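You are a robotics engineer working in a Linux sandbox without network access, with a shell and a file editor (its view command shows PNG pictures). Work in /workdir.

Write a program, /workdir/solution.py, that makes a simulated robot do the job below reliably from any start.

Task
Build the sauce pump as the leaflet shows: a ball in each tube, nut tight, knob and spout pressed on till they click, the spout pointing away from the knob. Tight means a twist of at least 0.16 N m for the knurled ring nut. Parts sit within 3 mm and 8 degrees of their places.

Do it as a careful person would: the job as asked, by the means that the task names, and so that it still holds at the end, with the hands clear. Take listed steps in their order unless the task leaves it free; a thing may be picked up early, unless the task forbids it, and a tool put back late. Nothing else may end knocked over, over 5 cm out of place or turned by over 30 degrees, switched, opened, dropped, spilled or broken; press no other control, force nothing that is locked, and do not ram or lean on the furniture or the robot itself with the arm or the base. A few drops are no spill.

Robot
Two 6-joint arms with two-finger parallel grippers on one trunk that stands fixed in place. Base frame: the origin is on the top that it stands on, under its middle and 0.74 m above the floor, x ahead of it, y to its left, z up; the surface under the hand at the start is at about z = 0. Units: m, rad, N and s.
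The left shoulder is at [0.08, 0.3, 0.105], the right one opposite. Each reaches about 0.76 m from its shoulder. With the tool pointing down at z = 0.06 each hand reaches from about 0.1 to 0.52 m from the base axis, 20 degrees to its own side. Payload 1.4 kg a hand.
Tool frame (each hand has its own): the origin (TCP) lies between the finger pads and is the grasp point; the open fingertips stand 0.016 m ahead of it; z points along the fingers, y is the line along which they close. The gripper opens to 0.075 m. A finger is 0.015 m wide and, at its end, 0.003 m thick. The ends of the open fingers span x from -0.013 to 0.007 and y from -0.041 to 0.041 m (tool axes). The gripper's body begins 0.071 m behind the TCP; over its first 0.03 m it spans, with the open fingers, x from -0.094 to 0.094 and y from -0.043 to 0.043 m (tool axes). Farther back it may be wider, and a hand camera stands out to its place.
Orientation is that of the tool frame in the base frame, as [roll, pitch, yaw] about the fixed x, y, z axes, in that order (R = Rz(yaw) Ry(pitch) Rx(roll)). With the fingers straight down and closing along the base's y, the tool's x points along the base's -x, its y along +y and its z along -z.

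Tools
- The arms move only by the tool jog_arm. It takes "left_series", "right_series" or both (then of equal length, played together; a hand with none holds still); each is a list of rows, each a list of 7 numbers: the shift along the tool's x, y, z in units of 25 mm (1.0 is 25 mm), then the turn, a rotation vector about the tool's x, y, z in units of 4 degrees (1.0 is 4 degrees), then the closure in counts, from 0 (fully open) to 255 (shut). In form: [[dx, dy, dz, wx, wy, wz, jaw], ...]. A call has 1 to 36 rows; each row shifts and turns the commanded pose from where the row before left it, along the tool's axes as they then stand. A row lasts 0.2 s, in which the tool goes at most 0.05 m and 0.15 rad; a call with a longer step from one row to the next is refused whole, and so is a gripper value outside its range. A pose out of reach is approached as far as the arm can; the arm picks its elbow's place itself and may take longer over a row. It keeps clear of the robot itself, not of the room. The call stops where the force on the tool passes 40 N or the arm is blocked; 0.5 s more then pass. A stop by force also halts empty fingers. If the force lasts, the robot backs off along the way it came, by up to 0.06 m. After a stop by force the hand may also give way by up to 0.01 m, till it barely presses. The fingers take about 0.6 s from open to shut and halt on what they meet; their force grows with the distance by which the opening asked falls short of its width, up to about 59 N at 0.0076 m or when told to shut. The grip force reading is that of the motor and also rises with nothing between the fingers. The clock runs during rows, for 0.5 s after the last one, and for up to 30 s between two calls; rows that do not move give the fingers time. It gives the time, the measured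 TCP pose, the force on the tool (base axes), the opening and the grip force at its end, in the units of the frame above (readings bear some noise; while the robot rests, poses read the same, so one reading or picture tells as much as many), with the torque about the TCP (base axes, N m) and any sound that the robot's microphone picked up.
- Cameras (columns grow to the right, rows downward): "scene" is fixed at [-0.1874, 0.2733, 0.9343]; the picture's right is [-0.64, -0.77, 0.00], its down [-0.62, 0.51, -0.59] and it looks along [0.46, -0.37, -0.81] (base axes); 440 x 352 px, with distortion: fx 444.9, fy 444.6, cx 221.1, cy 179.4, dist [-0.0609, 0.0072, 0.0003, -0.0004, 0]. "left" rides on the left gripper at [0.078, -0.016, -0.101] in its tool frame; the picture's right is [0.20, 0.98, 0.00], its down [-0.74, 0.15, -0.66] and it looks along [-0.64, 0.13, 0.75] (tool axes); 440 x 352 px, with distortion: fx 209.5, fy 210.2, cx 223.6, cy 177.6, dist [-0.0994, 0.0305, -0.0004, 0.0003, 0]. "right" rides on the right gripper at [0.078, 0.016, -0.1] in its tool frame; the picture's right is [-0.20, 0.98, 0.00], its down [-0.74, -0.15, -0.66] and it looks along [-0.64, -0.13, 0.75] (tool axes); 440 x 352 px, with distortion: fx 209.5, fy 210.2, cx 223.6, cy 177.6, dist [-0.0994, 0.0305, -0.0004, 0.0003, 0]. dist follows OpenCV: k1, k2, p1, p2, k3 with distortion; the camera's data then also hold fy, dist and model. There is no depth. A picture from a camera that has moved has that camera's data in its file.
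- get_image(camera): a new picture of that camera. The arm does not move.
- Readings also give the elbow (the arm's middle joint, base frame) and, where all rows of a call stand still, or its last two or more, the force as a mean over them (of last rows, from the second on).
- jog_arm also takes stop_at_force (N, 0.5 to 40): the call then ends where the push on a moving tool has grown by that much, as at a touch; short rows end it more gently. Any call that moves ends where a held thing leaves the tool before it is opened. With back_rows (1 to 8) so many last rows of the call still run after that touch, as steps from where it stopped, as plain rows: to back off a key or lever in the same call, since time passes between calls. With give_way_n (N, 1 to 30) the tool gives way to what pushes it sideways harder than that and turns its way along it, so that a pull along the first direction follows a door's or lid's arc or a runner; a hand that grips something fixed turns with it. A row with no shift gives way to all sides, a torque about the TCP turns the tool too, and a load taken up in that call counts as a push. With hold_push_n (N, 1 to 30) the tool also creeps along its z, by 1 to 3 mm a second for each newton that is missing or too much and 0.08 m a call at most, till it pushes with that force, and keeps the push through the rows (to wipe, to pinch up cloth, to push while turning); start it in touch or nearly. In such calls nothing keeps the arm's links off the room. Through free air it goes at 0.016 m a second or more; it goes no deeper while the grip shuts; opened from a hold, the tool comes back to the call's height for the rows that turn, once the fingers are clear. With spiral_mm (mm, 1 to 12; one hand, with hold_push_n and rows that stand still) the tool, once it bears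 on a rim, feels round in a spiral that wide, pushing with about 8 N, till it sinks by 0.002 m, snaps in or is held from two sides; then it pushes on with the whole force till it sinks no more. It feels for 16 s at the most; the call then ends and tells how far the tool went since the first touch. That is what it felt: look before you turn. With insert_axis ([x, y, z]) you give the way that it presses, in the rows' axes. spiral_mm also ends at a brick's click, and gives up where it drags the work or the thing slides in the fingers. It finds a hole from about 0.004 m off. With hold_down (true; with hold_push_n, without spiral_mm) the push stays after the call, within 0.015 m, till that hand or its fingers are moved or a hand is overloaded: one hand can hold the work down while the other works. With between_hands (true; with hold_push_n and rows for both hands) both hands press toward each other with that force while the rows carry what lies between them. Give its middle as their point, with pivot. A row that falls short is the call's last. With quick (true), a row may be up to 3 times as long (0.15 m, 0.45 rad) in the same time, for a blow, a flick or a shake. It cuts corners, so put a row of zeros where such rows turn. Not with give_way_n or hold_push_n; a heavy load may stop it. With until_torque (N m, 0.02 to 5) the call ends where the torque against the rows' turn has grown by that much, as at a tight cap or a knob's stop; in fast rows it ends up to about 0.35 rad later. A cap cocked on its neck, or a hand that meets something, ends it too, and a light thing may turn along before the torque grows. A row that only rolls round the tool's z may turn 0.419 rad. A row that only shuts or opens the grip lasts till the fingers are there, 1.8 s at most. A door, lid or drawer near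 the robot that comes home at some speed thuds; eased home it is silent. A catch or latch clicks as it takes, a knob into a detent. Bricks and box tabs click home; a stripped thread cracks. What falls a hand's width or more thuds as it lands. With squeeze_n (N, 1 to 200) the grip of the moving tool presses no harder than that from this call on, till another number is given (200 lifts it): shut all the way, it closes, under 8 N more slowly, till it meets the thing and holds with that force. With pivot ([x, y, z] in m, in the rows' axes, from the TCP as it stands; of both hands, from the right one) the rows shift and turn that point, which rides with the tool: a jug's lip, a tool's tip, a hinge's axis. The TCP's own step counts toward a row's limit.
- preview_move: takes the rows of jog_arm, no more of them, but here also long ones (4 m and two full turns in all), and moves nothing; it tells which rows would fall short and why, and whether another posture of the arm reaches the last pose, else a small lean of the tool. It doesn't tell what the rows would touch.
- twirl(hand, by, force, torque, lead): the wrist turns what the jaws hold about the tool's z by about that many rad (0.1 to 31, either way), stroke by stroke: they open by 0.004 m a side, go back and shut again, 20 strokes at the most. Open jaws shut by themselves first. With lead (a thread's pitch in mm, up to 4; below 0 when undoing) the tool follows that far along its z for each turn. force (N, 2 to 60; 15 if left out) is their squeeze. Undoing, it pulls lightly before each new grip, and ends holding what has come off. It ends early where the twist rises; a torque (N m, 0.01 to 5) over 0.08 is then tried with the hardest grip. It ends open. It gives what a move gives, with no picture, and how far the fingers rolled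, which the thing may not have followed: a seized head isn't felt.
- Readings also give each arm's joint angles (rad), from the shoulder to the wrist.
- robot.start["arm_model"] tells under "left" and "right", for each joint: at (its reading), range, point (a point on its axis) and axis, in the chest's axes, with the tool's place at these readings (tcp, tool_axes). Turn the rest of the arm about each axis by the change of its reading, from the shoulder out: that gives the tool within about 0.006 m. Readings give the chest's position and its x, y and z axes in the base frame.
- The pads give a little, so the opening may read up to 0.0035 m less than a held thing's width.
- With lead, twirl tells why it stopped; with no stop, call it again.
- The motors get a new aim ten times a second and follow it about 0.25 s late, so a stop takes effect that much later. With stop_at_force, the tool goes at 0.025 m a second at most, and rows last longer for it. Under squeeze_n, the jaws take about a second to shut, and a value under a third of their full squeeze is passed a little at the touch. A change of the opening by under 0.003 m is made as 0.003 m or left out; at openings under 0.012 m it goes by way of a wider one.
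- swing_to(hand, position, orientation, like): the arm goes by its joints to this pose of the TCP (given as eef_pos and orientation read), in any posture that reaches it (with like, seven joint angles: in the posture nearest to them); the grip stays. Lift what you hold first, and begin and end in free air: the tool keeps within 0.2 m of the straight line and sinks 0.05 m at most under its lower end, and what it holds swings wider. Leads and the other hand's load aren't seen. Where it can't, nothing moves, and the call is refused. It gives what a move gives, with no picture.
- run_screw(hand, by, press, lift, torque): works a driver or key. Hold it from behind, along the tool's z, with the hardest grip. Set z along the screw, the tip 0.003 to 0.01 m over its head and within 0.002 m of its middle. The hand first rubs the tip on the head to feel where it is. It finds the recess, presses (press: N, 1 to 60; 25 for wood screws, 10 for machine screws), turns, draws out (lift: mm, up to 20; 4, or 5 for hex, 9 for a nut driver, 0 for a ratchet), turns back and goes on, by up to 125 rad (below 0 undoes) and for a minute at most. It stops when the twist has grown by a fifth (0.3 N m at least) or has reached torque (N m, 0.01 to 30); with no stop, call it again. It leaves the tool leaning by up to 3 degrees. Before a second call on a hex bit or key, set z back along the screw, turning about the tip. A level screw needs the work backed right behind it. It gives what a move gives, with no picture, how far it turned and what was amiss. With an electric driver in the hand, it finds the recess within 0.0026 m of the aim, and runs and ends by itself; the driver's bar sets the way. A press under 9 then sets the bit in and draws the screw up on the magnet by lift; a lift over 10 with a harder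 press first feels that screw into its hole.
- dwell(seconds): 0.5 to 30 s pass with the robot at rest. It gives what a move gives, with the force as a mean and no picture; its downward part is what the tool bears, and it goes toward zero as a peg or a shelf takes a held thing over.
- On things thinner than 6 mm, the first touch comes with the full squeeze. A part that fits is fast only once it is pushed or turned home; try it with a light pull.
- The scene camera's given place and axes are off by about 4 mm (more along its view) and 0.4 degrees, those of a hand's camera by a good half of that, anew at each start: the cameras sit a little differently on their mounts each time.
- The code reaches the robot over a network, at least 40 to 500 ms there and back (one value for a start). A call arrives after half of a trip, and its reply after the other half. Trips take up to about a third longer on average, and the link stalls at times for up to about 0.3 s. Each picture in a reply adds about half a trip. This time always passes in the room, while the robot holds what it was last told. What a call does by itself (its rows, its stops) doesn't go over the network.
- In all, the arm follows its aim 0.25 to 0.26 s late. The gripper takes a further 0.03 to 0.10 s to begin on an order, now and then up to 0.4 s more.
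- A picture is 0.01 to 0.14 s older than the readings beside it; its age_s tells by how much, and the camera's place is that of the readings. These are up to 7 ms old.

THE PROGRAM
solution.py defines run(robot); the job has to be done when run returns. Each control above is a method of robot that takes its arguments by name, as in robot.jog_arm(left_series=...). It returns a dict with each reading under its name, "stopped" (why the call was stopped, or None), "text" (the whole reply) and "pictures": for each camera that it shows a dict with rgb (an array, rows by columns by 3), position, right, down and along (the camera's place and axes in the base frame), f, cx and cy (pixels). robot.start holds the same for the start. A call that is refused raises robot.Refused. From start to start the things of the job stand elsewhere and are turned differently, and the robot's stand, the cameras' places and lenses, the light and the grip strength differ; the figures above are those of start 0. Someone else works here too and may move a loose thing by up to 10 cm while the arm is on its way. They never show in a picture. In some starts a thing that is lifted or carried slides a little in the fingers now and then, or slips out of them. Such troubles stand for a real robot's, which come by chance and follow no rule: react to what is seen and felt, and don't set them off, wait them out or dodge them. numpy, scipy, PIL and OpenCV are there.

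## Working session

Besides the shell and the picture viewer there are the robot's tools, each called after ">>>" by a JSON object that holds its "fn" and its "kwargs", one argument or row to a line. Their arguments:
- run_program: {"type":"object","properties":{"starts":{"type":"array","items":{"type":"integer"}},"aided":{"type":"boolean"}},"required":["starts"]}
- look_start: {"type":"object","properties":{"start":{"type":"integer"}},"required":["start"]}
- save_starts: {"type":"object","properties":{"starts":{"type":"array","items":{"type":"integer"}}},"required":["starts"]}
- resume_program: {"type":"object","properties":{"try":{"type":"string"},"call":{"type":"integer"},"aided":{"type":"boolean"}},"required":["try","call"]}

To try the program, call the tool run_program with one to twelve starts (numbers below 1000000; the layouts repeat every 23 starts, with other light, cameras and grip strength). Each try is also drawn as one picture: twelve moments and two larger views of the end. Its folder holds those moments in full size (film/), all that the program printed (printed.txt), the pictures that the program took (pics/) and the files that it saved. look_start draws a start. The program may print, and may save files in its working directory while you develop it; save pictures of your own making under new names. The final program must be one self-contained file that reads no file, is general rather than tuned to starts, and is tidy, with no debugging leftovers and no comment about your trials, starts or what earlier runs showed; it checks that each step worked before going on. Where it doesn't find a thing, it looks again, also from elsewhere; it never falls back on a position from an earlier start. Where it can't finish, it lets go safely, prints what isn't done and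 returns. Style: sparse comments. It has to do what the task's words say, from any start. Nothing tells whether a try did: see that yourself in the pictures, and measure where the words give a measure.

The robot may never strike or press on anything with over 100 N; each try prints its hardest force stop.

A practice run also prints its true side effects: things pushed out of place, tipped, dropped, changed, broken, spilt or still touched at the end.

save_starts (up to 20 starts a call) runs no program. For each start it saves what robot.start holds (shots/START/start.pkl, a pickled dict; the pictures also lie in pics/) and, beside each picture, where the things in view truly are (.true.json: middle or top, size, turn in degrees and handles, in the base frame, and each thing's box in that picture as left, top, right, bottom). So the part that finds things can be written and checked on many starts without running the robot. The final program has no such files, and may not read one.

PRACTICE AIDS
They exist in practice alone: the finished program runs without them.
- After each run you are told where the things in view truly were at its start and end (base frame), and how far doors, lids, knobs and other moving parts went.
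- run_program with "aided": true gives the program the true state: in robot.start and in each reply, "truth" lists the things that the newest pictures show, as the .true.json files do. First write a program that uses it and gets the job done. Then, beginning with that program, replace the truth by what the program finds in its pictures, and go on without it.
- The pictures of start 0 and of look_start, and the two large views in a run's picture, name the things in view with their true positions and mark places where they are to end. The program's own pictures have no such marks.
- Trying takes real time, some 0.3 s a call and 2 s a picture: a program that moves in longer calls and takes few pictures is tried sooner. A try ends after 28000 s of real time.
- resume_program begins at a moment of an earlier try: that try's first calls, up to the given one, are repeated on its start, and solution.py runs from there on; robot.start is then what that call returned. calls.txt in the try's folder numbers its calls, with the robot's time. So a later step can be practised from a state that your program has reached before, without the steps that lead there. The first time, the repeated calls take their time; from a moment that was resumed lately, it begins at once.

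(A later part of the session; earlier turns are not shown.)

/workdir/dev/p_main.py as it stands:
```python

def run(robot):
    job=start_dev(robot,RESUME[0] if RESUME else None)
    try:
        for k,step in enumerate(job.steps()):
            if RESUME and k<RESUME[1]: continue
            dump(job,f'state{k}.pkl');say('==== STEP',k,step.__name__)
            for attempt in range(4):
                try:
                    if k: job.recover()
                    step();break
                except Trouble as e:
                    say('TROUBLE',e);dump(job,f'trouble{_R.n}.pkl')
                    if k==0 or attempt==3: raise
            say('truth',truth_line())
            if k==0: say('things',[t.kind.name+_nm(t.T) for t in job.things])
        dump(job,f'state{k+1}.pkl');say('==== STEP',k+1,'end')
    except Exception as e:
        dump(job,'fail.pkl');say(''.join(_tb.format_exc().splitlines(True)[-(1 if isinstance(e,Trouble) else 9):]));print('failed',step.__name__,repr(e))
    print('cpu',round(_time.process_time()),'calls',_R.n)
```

```bash
cd /workdir; ls; wc -l src/*.py dev/*.py; cat mk.sh build.sh; ls runs | tail
```

```text
build.sh
dev
mk.sh
pics
runs
shots
solution.py
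src
start0
v
   114 src/10_geometry.py
   101 src/20_shapes.py
   123 src/30_parts.py
   262 src/40_arm.py
   252 src/50_view.py
   175 src/60_belief.py
   146 src/70_room.py
   370 src/80_find.py
   300 src/85_hands.py
   115 src/90_job.py
     1 dev/_r.py
    49 dev/ba.py
    10 dev/ba2.py
    47 dev/boxcal.py
     8 dev/cal_cache.py
  1958 dev/core.py
    17 dev/crops.py
    16 dev/e1.py
    17 dev/e2.py
     4 dev/ed.py
    22 dev/em.py
    30 dev/em2.py
    30 dev/fake.py
    12 dev/fg.py
    18 dev/fing.py
    40 dev/fing2.py
    21 dev/fr.py
    20 dev/fr2.py
   176 dev/geo.py
    29 dev/h1.py
    36 dev/h2.py
    28 dev/h3.py
    31 dev/kin.py
    38 dev/log.py
    23 dev/p_dith.py
    28 dev/p_fric.py
    20 dev/p_main.py
    18 dev/p_press.py
    35 dev/p_survey.py
    48 dev/pl.py
    50 dev/rp.py
     7 dev/s1.py
     7 dev/s2.py
     3 dev/s3.py
    21 dev/s4.py
     9 dev/s5.py
    26 dev/s6.py
    15 dev/s7.py
    26 dev/sh.py
    44 dev/shapes0.py
    10 dev/sp.py
    19 dev/sp2.py
     9 dev/t1.py
    48 dev/t2.py
    60 dev/trace.py
    19 dev/util.py
  5161 total
#!/bin/bash
# mk.sh [run-folder step]: dev build, optionally resuming from a saved state
cd /workdir; if [ -n "$1" ]; then echo "RESUME=('/workdir/runs/$1/state$2.pkl',$2)" > dev/_r.py; grep "STEP $2 " runs/$1/dev.txt; else echo "RESUME=None" > dev/_r.py; fi
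./build.sh dev/log.py dev/trace.py dev/_r.py ${MAIN:-dev/p_main.py}
#!/bin/bash
# build.sh [dev files...]: concatenates src into solution.py (and dev/core.py for offline use)
cd /workdir; cat src/*.py > dev/core.py; cat dev/core.py "$@" > solution.py
013_start8
013_start9
014_start0
014_start1
014_start3
014_start5
015_start0
015_start1
015_start3
015_start5
```

```bash
cd /workdir; cat src/90_job.py; cat dev/p_main.py
```

```text
# ---------------------------------------------------------------- the job

ANY_WAY = about(2, all_round(24))
LID_SEAT = CROCK_TOP - CROCK_FLOOR


class Job(Hands):
    def __init__(self, robot):
        super().__init__(robot)
        self.built = []

    def one(self, kind):
        return self.all_of(kind)[0]

    def loose(self, kind):
        """The one of a kind that is in a hand, or else any that is not built in yet."""
        return max((t for t in self.all_of(kind) if t not in self.built), key=lambda t: t.hand is not None)

    def recover(self):
        """Gets the hands out of whatever they are in, and finds what is missing."""
        for arm in self.arms:
            thing = arm.held
            lost = thing is not None and not self.has_hold(arm)
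            if lost:
                place = thing.where()[:3, 3]
                thing.hand = arm.held = None
                self.reset(thing, shift(*place[:2], -1), resting(0))
            if arm.usable:
                arm.retrace()
            if lost:
                arm.jaw = 0.0
                self.look(arm)
                thing.missed_in = self.views[-1]
        for thing in sorted(self.things, key=lambda t: t.kind is not CROCK):
            if thing.missed_in and thing.kind in (BOARD, LEAFLET):
                thing.missed_in = None
            elif thing.missed_in:
                self.refind(thing)

    def refind(self, thing):
        if thing in self.built[1:]:
            thing.missed_in = None
            return self.unsettle()
        riders, before = self.built[1:] if thing.kind is CROCK else [], thing.T
        self.things = [t for t in self.things if t not in riders]
        try:
            self.locate(thing, thing.missed_in, (thing.T[:3, 3], 0.13))
        finally:
            self.things += riders
        if thing.kind is CROCK:
            thing.T = thing.T @ about(2, np.pi * (before[:3, 0] @ thing.T[:3, 0] < 0))
            for rider in riders:
                rider.missed_in = None
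                self.reset(rider, thing.T @ inv(before) @ rider.T, resting(0.003, 0.03 * (not rider.kind.lathed)))

    def fit_in(self, thing, seat, spare=0.012):
        arm, index = self.bring(thing, seat)
        self.release(arm, thing.hold.width + spare)
        self.withdraw(arm)
        self.unsettle()
        return arm

    def body(self):
        crock, body = self.one(CROCK), self.one(BODY)
        self.built = [crock]
        T = shift(z=CROCK_FLOOR) @ about(2, np.array([0, np.pi]))
        outward = (crock.T @ T)[:, :2, 0] @ unit(crock.T[:2, 3] - [0.06, -0.3])
        arm = self.fit_in(body, Seat(crock, T, 0.025, CROCK_TOP - CROCK_FLOOR, 0.5 * (1 - outward), tolerance=0.0012))
        self.built.append(body)
        self.reset(body, shift(z=CROCK_FLOOR) @ pose(body.T[:3, 3] * [1, 1, 0]) @ about(2, yaw(body.T)), resting(0.002, 0.03))
        self.sight(arm, body)

    def drop_in(self, kind, x, z, entry):
        thing = self.loose(kind)
        arm = self.fit_in(thing, Seat(self.one(BODY), shift(x, 0, z) @ ANY_WAY, entry, tolerance=0.0013), 0.008)
        self.things.remove(thing)
        self.look(arm)

    def first_ball(self):
        self.drop_in(BALL, BIG_TUBE, TUBE_TOP, 0)

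    def second_ball(self):
        self.drop_in(BALL, SMALL_TUBE, TUBE_TOP, 0)

    def spring(self):
        self.drop_in(SPRING, BIG_TUBE, TUBE_TOP - 0.025, 0.025)

    def plunger(self):
        plunger = self.one(PLUNGER)
        arm = self.fit_in(plunger, Seat(self.one(BODY), shift(BIG_TUBE, 0, 0.09) @ ANY_WAY, 0.04))
        self.loosen([plunger], [0.001, 0.001, 0.012, 0.03, 0.03, 0])
        self.built.append(plunger)
        self.sight(arm, plunger)

    def rod_top(self):
        return put(inv(self.one(BODY).T) @ self.one(PLUNGER).T, 2 * PLUNGER.shape.middle)[2]

    def lid(self):
        lid = self.one(LID)
        seat = Seat(self.one(BODY), shift(0, 0, LID_SEAT + 0.001)[None], TUBE_TOP - LID_SEAT, self.rod_top() - LID_SEAT)
        arm = self.fit_in(lid, seat)
        self.built.append(lid)
        self.sight(arm, lid)

    def nut_on(self):
        nut, z = self.one(NUT), TUBE_TOP + 0.001
        seat = Seat(self.one(BODY), shift(BIG_TUBE, 0, z) @ ANY_WAY, self.rod_top() - z - 0.014, self.rod_top() - z,
                    guide=self.one(PLUNGER))
        arm = self.fit_in(nut, seat)
        self.loosen([nut], [0.001, 0.001, 0.005, 0.01, 0.01, 0])
        self.built.append(nut)
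        self.sight(arm, nut)

    def steps(self):
        return [self.survey, self.body, self.first_ball, self.second_ball, self.spring, self.plunger, self.lid, self.nut_on]

def run(robot):
    job=start_dev(robot,RESUME[0] if RESUME else None)
    try:
        for k,step in enumerate(job.steps()):
            if RESUME and k<RESUME[1]: continue
            dump(job,f'state{k}.pkl');say('==== STEP',k,step.__name__)
            for attempt in range(4):
                try:
                    if k: job.recover()
                    step();break
                except Trouble as e:
                    say('TROUBLE',e);dump(job,f'trouble{_R.n}.pkl')
                    if k==0 or attempt==3: raise
            say('truth',truth_line())
            if k==0: say('things',[t.kind.name+_nm(t.T) for t in job.things])
        dump(job,f'state{k+1}.pkl');say('==== STEP',k+1,'end')
    except Exception as e:
        dump(job,'fail.pkl');say(''.join(_tb.format_exc().splitlines(True)[-(1 if isinstance(e,Trouble) else 9):]));print('failed',step.__name__,repr(e))
    print('cpu',round(_time.process_time()),'calls',_R.n)
```

>>> {"fn": "run_program", "kwargs": {
  "starts": [1,3,5,4],
  "aided": true
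}}

```text
start 1: the program ran to its end; ended at 487 s after 233 calls; force stops 0; side effects: none; picture: runs/016_start1/film.png
truly, at the start (base frame, m): sauce crock middle [0.19, -0.102, 0.055], turned 50.0 degrees; pump body middle [0.305, 0.081, 0.065], turned -131.0 degrees; valve ball middle [0.349, -0.37, 0.017], turned 20.0 degrees; pump spring middle [0.224, -0.308, 0.025], turned 148.0 degrees; plunger middle [0.311, -0.005, 0.058], turned -42.0 degrees; pump lid middle [0.276, 0.254, 0.009], turned -22.0 degrees; portion collar middle [0.557, -0.436, 0.007], turned 0.0 degrees; portion collar middle [0.478, -0.4, 0.007], turned -137.0 degrees; knurled ring nut middle [0.101, -0.012, 0.012], turned 134.0 degrees; pump knob middle [0.524, -0.301, 0.016], turned -75.0 degrees; pump spout middle [0.524, -0.566, 0.013], turned -133.0 degrees; parts board middle [0.364, -0.368, 0.014], turned -77.0 degrees
truly, at the end (base frame, m): sauce crock middle [0.19, -0.102, 0.055], turned 50.0 degrees; pump body middle [0.19, -0.103, 0.073], turned -129.0 degrees; plunger middle [0.209, -0.078, 0.148], turned -63.0 degrees; pump lid middle [0.191, -0.104, 0.119], turned -129.0 degrees; portion collar middle [0.557, -0.436, 0.007], turned 0.0 degrees; portion collar middle [0.478, -0.4, 0.007], turned -137.0 degrees; knurled ring nut middle [0.209, -0.078, 0.143], turned -143.0 degrees; pump knob middle [0.524, -0.301, 0.016], turned -75.0 degrees; pump spout middle [0.524, -0.566, 0.013], turned -133.0 degrees; parts board middle [0.364, -0.368, 0.014], turned -77.0 degrees; leaflet middle [0.637, -0.093, 0.133], turned -75.0 degrees
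cpu 60 calls 233

start 3: the program ran to its end; ended at 658 s after 311 calls; force stops 0; side effects: none; picture: runs/016_start3/film.png
truly, at the start (base frame, m): sauce crock middle [0.32, -0.086, 0.055], turned -69.0 degrees; pump body middle [0.187, 0.0, 0.065], turned -154.0 degrees; valve ball middle [0.382, -0.311, 0.017], turned -142.0 degrees; pump spring middle [0.51, -0.461, 0.025], turned -92.0 degrees; plunger middle [0.365, 0.1, 0.058], turned -94.0 degrees; pump lid middle [0.387, 0.268, 0.009], turned -149.0 degrees; portion collar middle [0.467, -0.436, 0.017], turned -119.0 degrees; portion collar middle [0.463, -0.201, 0.007], turned -155.0 degrees; knurled ring nut middle [0.238, 0.136, 0.012], turned 45.0 degrees; pump knob middle [0.527, -0.237, 0.016], turned -50.0 degrees; pump spout middle [0.296, -0.361, 0.025], turned 159.0 degrees; parts board middle [0.393, -0.361, 0.014], turned -78.0 degrees; leaflet middle [0.637, -0.023, 0.133], turned -75.0 degrees
truly, at the end (base frame, m): sauce crock middle [0.32, -0.086, 0.055], turned -69.0 degrees; pump body middle [0.32, -0.085, 0.073], turned 110.0 degrees; plunger middle [0.331, -0.114, 0.148], turned -103.0 degrees; pump lid middle [0.321, -0.085, 0.119], turned 110.0 degrees; portion collar middle [0.467, -0.436, 0.017], turned -119.0 degrees; portion collar middle [0.463, -0.201, 0.007], turned -155.0 degrees; knurled ring nut middle [0.331, -0.114, 0.143], turned 18.0 degrees; pump knob middle [0.527, -0.237, 0.016], turned -50.0 degrees; pump spout middle [0.296, -0.361, 0.025], turned 159.0 degrees; parts board middle [0.393, -0.361, 0.014], turned -78.0 degrees; leaflet middle [0.637, -0.023, 0.133], turned -75.0 degrees
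cpu 63 calls 311

start 5: the program ran to its end; ended at 422 s after 162 calls; force stops 0; side effects: none; picture: runs/016_start5/film.png
truly, at the start (base frame, m): sauce crock middle [0.354, -0.182, 0.055], turned -60.0 degrees; pump body middle [0.248, -0.062, 0.065], turned 158.0 degrees; valve ball middle [0.591, -0.389, 0.007], turned 95.0 degrees; valve ball middle [0.325, -0.5, 0.007], turned 72.0 degrees; pump spring middle [0.187, -0.192, 0.025], turned -61.0 degrees; plunger middle [0.321, 0.018, 0.058], turned -72.0 degrees; pump lid middle [0.413, 0.22, 0.009], turned -171.0 degrees; portion collar middle [0.584, -0.51, 0.007], turned 66.0 degrees; portion collar middle [0.292, -0.325, 0.007], turned 13.0 degrees; knurled ring nut middle [0.247, 0.181, 0.012], turned -52.0 degrees; pump knob middle [0.528, -0.307, 0.016], turned -62.0 degrees; pump spout middle [0.402, -0.625, 0.013], turned -87.0 degrees; parts board middle [0.435, -0.455, 0.014], turned -85.0 degrees
truly, at the end (base frame, m): sauce crock middle [0.354, -0.182, 0.055], turned -60.0 degrees; pump body middle [0.353, -0.18, 0.073], turned 120.0 degrees; valve ball middle [0.325, -0.5, 0.007], turned 72.0 degrees; pump spring middle [0.187, -0.192, 0.025], turned -61.0 degrees; plunger middle [0.321, 0.018, 0.058], turned -72.0 degrees; pump lid middle [0.413, 0.22, 0.009], turned -171.0 degrees; portion collar middle [0.584, -0.51, 0.007], turned 66.0 degrees; portion collar middle [0.292, -0.325, 0.007], turned 13.0 degrees; knurled ring nut middle [0.247, 0.181, 0.012], turned -52.0 degrees; pump knob middle [0.528, -0.307, 0.016], turned -62.0 degrees; pump spout middle [0.4, -0.628, 0.013], turned -90.0 degrees; parts board middle [0.435, -0.454, 0.014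], turned -85.0 degrees; leaflet middle [0.637, -0.093, 0.133], turned -75.0 degrees
failed second_ball Trouble('the ball has moved')
cpu 55 calls 162

start 4: the program ran to its end; ended at 773 s after 359 calls; force stops 0; side effects: pump lid is still touched; picture: runs/016_start4/film.png
truly, at the start (base frame, m): sauce crock middle [0.338, -0.092, 0.055], turned -93.0 degrees; pump body middle [0.242, 0.153, 0.065], turned 47.0 degrees; pump spring middle [0.234, -0.198, 0.025], turned 24.0 degrees; plunger middle [0.372, 0.101, 0.058], turned -39.0 degrees; pump lid middle [0.367, 0.275, 0.009], turned 66.0 degrees; portion collar middle [0.212, -0.317, 0.007], turned -89.0 degrees; portion collar middle [0.333, -0.257, 0.007], turned -65.0 degrees; knurled ring nut middle [0.285, 0.037, 0.012], turned 42.0 degrees; pump knob middle [0.494, -0.201, 0.016], turned -84.0 degrees; pump spout middle [0.486, -0.353, 0.015], turned -172.0 degrees; parts board middle [0.435, -0.395, 0.014], turned -84.0 degrees; leaflet middle [0.639, -0.025, 0.133], turned -74.0 degrees
truly, at the end (base frame, m): sauce crock middle [0.338, -0.092, 0.055], turned -93.0 degrees; pump body middle [0.338, -0.091, 0.073], turned 88.0 degrees; valve ball middle [0.339, -0.056, 0.031], turned 1.0 degrees; plunger middle [0.337, -0.122, 0.148], turned -58.0 degrees; pump lid middle [0.336, -0.083, 0.156], turned 88.0 degrees; portion collar middle [0.212, -0.317, 0.007], turned -89.0 degrees; portion collar middle [0.333, -0.257, 0.007], turned -65.0 degrees; knurled ring nut middle [0.285, 0.037, 0.012], turned 42.0 degrees; pump spout middle [0.486, -0.353, 0.015], turned -172.0 degrees; parts board middle [0.435, -0.395, 0.014], turned -84.0 degrees; leaflet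 middle [0.639, -0.025, 0.133], turned -74.0 degrees
failed lid Trouble('the lid does not go in')
cpu 68 calls 359
```

```bash
cd /workdir; cat src/85_hands.py
```

```text
# ---------------------------------------------------------------- handling things

TIPS = np.array([[0.006, 0, 0.016], [-0.009, 0, 0.016], [-0.02, 0, 0]])
HOVER = 0.05


class Seat:
    """Where a part is to go: poses in the frame of a base thing, each with a cost.

    It comes down from `clear` above them and meets a close fit at `entry`, round the top of `guide` if there is one.
    """

    def __init__(self, base, T, entry, clear=None, cost=0.0, guide=None, tolerance=0.0008):
        self.tolerance = tolerance
        self.base, self.T, self.entry, self.clear, self.guide = base, T, entry, clear or entry, guide
        self.cost = cost + np.zeros(len(T))

    def poses(self):
        return self.T if self.base is None else self.base.T @ self.T


class Grasps:
    """Ways to grip a kind that rests at T: the tool's poses in its frame, the holds and the costs."""

    def __init__(self, kind, T, ground):
        rows = []
        for hold in kind.holds:
            frame = T @ hold.frame
            level = np.arctan2(-frame[2, 1], -frame[2, 0]) if abs(frame[2, 2]) < 0.97 and not hold.flat else 0.0
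            a = grid(level + all_round(2 if hold.flat else 24), np.radians(np.arange(-150, 151, 5 if hold.flat else 7.5)))
            G = about(2, a[:, 0]) @ about(1, np.pi + a[:, 1]) @ shift(0.002)
            W = frame @ G
            down = np.maximum(-W[:, 2, 2], 0.1)
            depth = np.maximum((ground + 0.001 - put(W, TIPS)[..., 2].min(1)) / down, hold.deepest)
            depth = np.maximum(depth, (-hold.below - put(G, TIPS)[..., 2].min(1)) / np.maximum(-G[:, 2, 2], 0.3))
            swing = (np.cross(put(T, kind.shape.middle) - frame[:3, 3], UP) * W[:, :3, 1]).sum(1)
            cost = hold.cost + 1.5 * (1 - down) + 4 * abs(W[:, 2, 1]) + 150 * kind.mass * abs(swing) + (depth / 0.012) ** 4
            good = (down > 0.45) & (abs(W[:, 2, 1]) < 0.55) & (depth < 0.0135)
            rows.append(((hold.frame @ G @ shift(z=-depth))[good], cost[good], np.full(good.sum(), hold)))
        self.T, self.cost, self.holds = (np.concatenate(part) for part in zip(*rows))


def strain(arm, poses, least=0.05):
    """A cost for the arm's taking all of these poses of the tool, and its joint readings at the first."""
    q = np.array([arm.solve(T, exact=False) for T in poses])
    room = leeway(q).min(0)
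    cost = 0.06 / np.maximum(room, 0.01) + 0.5 * (q[0, ..., 4] - np.pi / 2) ** 2 + 0.4 * q[0, ..., 1].clip(0) ** 2
    return np.where(room > least, cost, np.inf), q


def over(T, height):
    return shift(z=height) @ T


class Hands(Scout):
    """Picks things up and puts them into their seats."""

    def pick_costs(self, arm, T, grasps, check=True):
        """The cost of each grasp of a thing at T, and the opening that it leaves room for."""
        W = T[..., None, :, :] @ grasps.T
        cost, q = strain(arm, [W, W @ shift(z=-HOVER), over(W, 0.03)])
        cost, opening = cost + grasps.cost, np.zeros(cost.shape)
        if check:
            clearance, best = self.obstacles(arm, parked=True), np.full(len(cost), np.inf)
            widths = np.array([hold.width for hold in grasps.holds])
            for width, spare in grid(np.unique(widths), [0.02, 0.012, 0.007]):
                i = np.flatnonzero(np.isfinite(cost) & (widths == width) & (best > 0.3))
                if len(i):
                    exact = arm.solve(W[i])
                    room = clearance(exact, width + spare, tips=0.008)
                    room = np.minimum(room, clearance((exact + q[1, i]) / 2, width + spare, tips=0.008))
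                    tight = np.where(room > 0.001, 0.004 / np.maximum(room, 1e-4) - 0.4, np.inf)
                    opening[i[tight < best[i]]] = width + spare
                    best[i] = np.minimum(best[i], tight)
            cost = cost + best
        return cost, opening

    def seat_costs(self, arm, seat, G, least=0.06):
        W = seat.poses()[:, None] @ G
        cost, q = strain(arm, [W, over(W, seat.clear + 0.012)], least)
        return cost + seat.cost[:, None] + 1.5 * (1 + W[..., 2, 2]), q

    def best_place(self, arm, thing, seat, G, widths, cost, least=0.06):
        """The cheapest pair of a seat's pose and a grasp that leaves the hand clear: cost and both indices."""
        total, q = self.seat_costs(arm, seat, G, least)
        total, clearance, best = total + cost, self.obstacles(arm, [thing], parked=True), (np.inf, 0, 0)
        order = np.argsort(total.ravel())[:min(np.isfinite(total).sum(), 1500)]
        for first in range(0, len(order), 60):
            m, g = np.unravel_index(order[first:first + 60], total.shape)
            if total[m[0], g[0]] > best[0] - 0.1:
                break
            for width in np.unique(widths[g]):
                i, j = m[widths[g] == width], g[widths[g] == width]
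                W = over(seat.poses()[i] @ G[j], 0.003)
                room = np.minimum(clearance(arm.solve(W), width + 0.008, tips=0.008), clearance(q[1, i, j], width))
                value = np.where(room > 0, total[i, j] + 0.002 / np.maximum(room, 0.001), np.inf)
                best = min(best, (value.min(), i[value.argmin()], j[value.argmin()]))
        return best

    def spare_places(self, thing):
        """Free places on the table for a thing to be gripped anew, in the rest that is nearest to how it lies."""
        kind, T = thing.kind, thing.where() if thing.hand is None else thing.lay
        if T[2, 2] > 0.6 and kind is not SPOUT:
            T = np.eye(4)
        T = shift(*-put(T, kind.shape.middle)[:2], -put(T, kind.corners)[:, 2].min()) @ T
        spots = RANDOM.uniform([0.1, -0.55, 0], [0.5, 0.4, 0], (900, 3))
        M = pose(spots) @ about(2, RANDOM.uniform(0, 2 * np.pi, len(spots))) @ T
        taken = cKDTree(np.vstack([put(t.where(), t.kind.points)[:, :2] for t in self.things if t is not thing]
                                  + [circle(0.07, 0, x, y)[:, :2] for x, y in ((0, 0), (0.06, 0.3), (0.06, -0.3))]))
        P = put(M, kind.corners)
        room = taken.query(P[..., :2], distance_upper_bound=0.07)[0].clip(0, 0.07).min(1)
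        room = np.minimum(room, taken.query(spots[:, :2])[0] - 0.7 * size(P - spots[:, None])[..., :2].min(1))
        good = np.flatnonzero((room > 0.02) & self.on_table(P).all(1) & (self.before_wall(spots) > 0.22))[:120]
        return Seat(None, M[good], 0, 0.02, 0.03 / room[good], tolerance=0.002), Grasps(kind, T, 0.0)

    def plan(self, thing, seat):
        """The next leg of the cheapest way into the seat: arm, grasp, hold, opening, seat and the index of its pose."""
        if thing.hand is None:
            grasps = Grasps(thing.kind, thing.T, float(self.ground(put(thing.T, thing.kind.holds[0].frame[:3, 3]))))
            G, holds, least = grasps.T, grasps.holds, 0.06
            picks = {arm: self.pick_costs(arm, thing.T, grasps) for arm in self.arms if arm.usable}
        else:
            G, holds, least = inv(thing.T)[None], [thing.hold], 0.015
            picks = {thing.hand: (np.zeros(1), np.zeros(1))}
        widths = np.array([hold.width for hold in holds])

        def legs(to, extra):
            places = [(self.best_place(arm, thing, to, G, widths, cost, least), arm) for arm, (cost, _) in picks.items()]
            return [(cost + extra, arm, G[g], holds[g], picks[arm][1][g], to, m) for (cost, m, g), arm in places]

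        options = legs(seat, 0)
        if min(option[0] for option in options) > (6 if thing.hand is None else 20):
            spare, again = self.spare_places(thing)
            onward = [self.pick_costs(arm, spare.T, again, False)[0] + self.seat_costs(arm, seat, again.T)[0].min(0)
                      for arm in self.arms if arm.usable]
            spare.cost += np.min(onward, (0, 2), initial=40)
            options += legs(spare, 0.5)
        best = min(options, key=lambda option: option[0])
        if not np.isfinite(best[0]):
            raise Trouble(f"no hand can take the {thing.kind.name} to its place")
        return best[1:]

    def sight(self, arm, thing):
        """Makes sure that a thing is where it is thought to be, give or take a little."""
        if self.look(arm, thing):
            return True
        if thing.hand is None:
            self.loosen([thing], resting(0.004, 0 if thing.kind.lathed else 0.08))
        elif thing.kind is not BALL:
            self.loosen([thing], [0.005, 0, 0.005, 0.03, 0.2, 0.05], thing.contact)
        there = self.observe(self.views[-1], [thing]).get(thing)
        if there:
            thing.missed_in = None
        return there

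    def watch(self, place):
        """Stops the work if a thing is missing that may now be in the way at this place."""
        for thing in self.things:
            if thing.missed_in and size((thing.T[:3, 3] - place)[:2]) < 0.25:
                raise Trouble(f"the {thing.kind.name} has moved")

    def pick(self, arm, thing, G, hold, opening):
        self.park(self.other(arm))
        arm.jaw, planned = 255 * (1 - opening / OPEN), thing.T
        self.travel(arm, arm.solve(thing.T @ G @ shift(z=-HOVER)))
        if not self.sight(arm, thing):
            thing.missed_in = self.views[-1]
        self.watch(planned[:3, 3])
        if size(gap(planned, thing.T)[:3]) > 0.008:
            raise Trouble(f"the {thing.kind.name} is not quite where it was")
        self.touch_up(arm, thing, lambda: thing.T @ G @ shift(z=-0.022), 0.002)
        self.touch_up(arm, thing, lambda: thing.T @ G, 0.0013)
        self.grip(arm, thing, G, hold)
        arm.trail = []
        arm.drive(arm.line(over(arm.frames(arm.goal)[3], 0.03), 0.008))
        arm.trail = []
        self.check_hold(arm)

    def touch_up(self, arm, thing, goal, tolerance):
        """Goes to a pose near the thing, till a look from there agrees."""
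        for _ in range(3):
            arm.reach(goal(), tolerance)
            self.look(arm, thing)
            self.watch(arm.tool()[:3, 3])
            if size(gap(arm.tool(), goal())[:3]) < 1.4 * tolerance:
                break

    def grip(self, arm, thing, G, hold):
        tool = arm.tool()
        arm.set_jaw(0, thing.kind.squeeze)
        if abs(arm.width - hold.width + 0.0015) > 0.004:
            self.release(arm, hold.width + 0.02)
            thing.missed_in = self.views[-1]
            raise Trouble(f"the fingers missed the {thing.kind.name}")
        meant = inv(G) @ hold.frame
        T = nudge(meant, gap(meant, inv(tool) @ thing.T @ hold.frame) * [1, 0, 1, 0, 1, 0]) @ inv(hold.frame)
        thing.lay, thing.hand, thing.hold, thing.contact, arm.held = thing.T, arm, hold, meant[:3, 3], thing
        droop = 0.01 + 0.3 * thing.kind.mass
        spans = [0.0012, 0.0003, 0.0012] + [0 if thing.kind is BALL else turn for turn in (droop, droop + 0.02, droop)]
        self.reset(thing, T, spans, thing.contact)

    def has_hold(self, arm):
        return arm.width > max(arm.held.hold.width - 0.007, 0.0006)

    def check_hold(self, arm):
        if not self.has_hold(arm):
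            raise Trouble(f"the {arm.held.kind.name} has slipped out")
        self.sight(arm, arm.held)

    def release(self, arm, opening):
        thing = arm.held
        if thing is not None:
            T, thing.hand, arm.held = thing.where(), None, None
            self.reset(thing, T, np.repeat([0.002, 0.03 * (thing.kind is not BALL)], 3))
            arm.bias = arm.bias / 2
        arm.set_jaw(opening)

    def withdraw(self, arm, far=HOVER):
        """Backs the open hand off along its fingers, as far as the arm can."""
        start = arm.frames(arm.goal)[3]
        path = arm.solve(start @ shift(z=-np.arange(0.01, far + 0.005, 0.01)))
        path = path[np.cumprod(leeway(path) > 0) > 0]
        if len(path):
            arm.drive(path)
        arm.trail = []

    def aligned(self, arm, seat, index, height):
        """The tool's pose that has the held thing so high over its seat."""
        thing, T = arm.held, seat.poses()[index]
        if seat.guide is not None:
            top = put(seat.guide.T, 2 * seat.guide.kind.shape.middle)
            T = shift(*(top - T[:3, 3])[:2] * np.clip(height / seat.entry, 0, 1)) @ T
        return over(T, height) @ inv(thing.T)

    def lower(self, arm, seat, index):
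        """Brings the held thing over its seat, feels it into the fit and lets it down."""
        self.park(self.other(arm))
        self.travel(arm, arm.solve(self.aligned(arm, seat, index, seat.clear + 0.012)))
        self.check_hold(arm)
        self.watch(seat.poses()[index][:3, 3])
        if seat.clear > seat.entry + 0.01:
            self.touch_up(arm, arm.held, lambda: self.aligned(arm, seat, index, seat.clear + 0.006), 0.002)
        for _ in range(3):
            self.touch_up(arm, arm.held, lambda: self.aligned(arm, seat, index, seat.entry + 0.005), seat.tolerance)
            if not seat.entry or self.enter(arm, seat, index):
                break
            arm.drive(arm.line(self.aligned(arm, seat, index, seat.entry + 0.008), 0.005))
            self.unsettle()
            self.check_hold(arm)
        else:
            raise Trouble(f"the {arm.held.kind.name} does not go in")
        left = self.height(arm, seat, index)
        heights = np.linspace(left, 0, int(abs(left) / 0.004) + 2)[1:]
        arm.drive(arm.solve(np.array([self.aligned(arm, seat, index, h) for h in heights])), shake=1.5)
        if self.height(arm, seat, index) > 0.006:
            self.unsettle()
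            raise Trouble(f"the {arm.held.kind.name} sticks")

    def height(self, arm, seat, index):
        return arm.held.where()[2, 3] - seat.poses()[index][2, 3]

    def enter(self, arm, seat, index):
        """Sinks the held thing into the mouth of its fit, circling with a light push if it catches."""
        deep = min(0.007, seat.entry)
        heights = seat.entry + np.linspace(0.004, -deep, 7)
        arm.drive(arm.solve(np.array([self.aligned(arm, seat, index, h) for h in heights])), shake=1.5)
        for radius in (0.0015, 0.0025, 0.0035, None):
            if self.height(arm, seat, index) < seat.entry - 0.55 * deep:
                return True
            if radius:
                a = np.linspace(0, 3 * np.pi, 16)
                ring = shift(*(radius * np.sin(np.linspace(0.5, np.pi, 16)) ** 0.5 * [np.cos(a), np.sin(a)]))
                path = arm.solve(ring @ self.aligned(arm, seat, index, seat.entry - 0.5 * deep))
                arm.drive(path, arm.effort(path, -2 * UP, arm.held.T[:3, 3]), shake=1.5)
        return False

    def unsettle(self):
        """Allows for the crock having been pushed a little, with all that is in it."""
        self.loosen(self.built, [0.001, 0.001, 0, 0, 0, 0.015])
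        for thing in self.built[1:]:
            self.loosen([thing], [0.0004, 0.0004, 0.0002, 0.004, 0.004, 0.006 * (not thing.kind.lathed)])

    def bring(self, thing, seat):
        """Takes a thing to its seat, by way of the table if it needs another grip, and keeps hold of it there."""
        for _ in range(8):
            arm, G, hold, opening, to, index = self.plan(thing, seat)
            if thing.hand is None:
                self.pick(arm, thing, G, hold, opening)
                continue
            self.lower(arm, to, index)
            if to is seat:
                return arm, index
            self.release(arm, hold.width + 0.02)
            self.withdraw(arm)
            self.rest(thing, thing.T, 0.003)
            if not self.sight(arm, thing):
                self.locate(thing, self.views[-1], (thing.T[:3, 3], 0.08))
        raise Trouble(f"the {thing.kind.name} does not come into a good grip")
```

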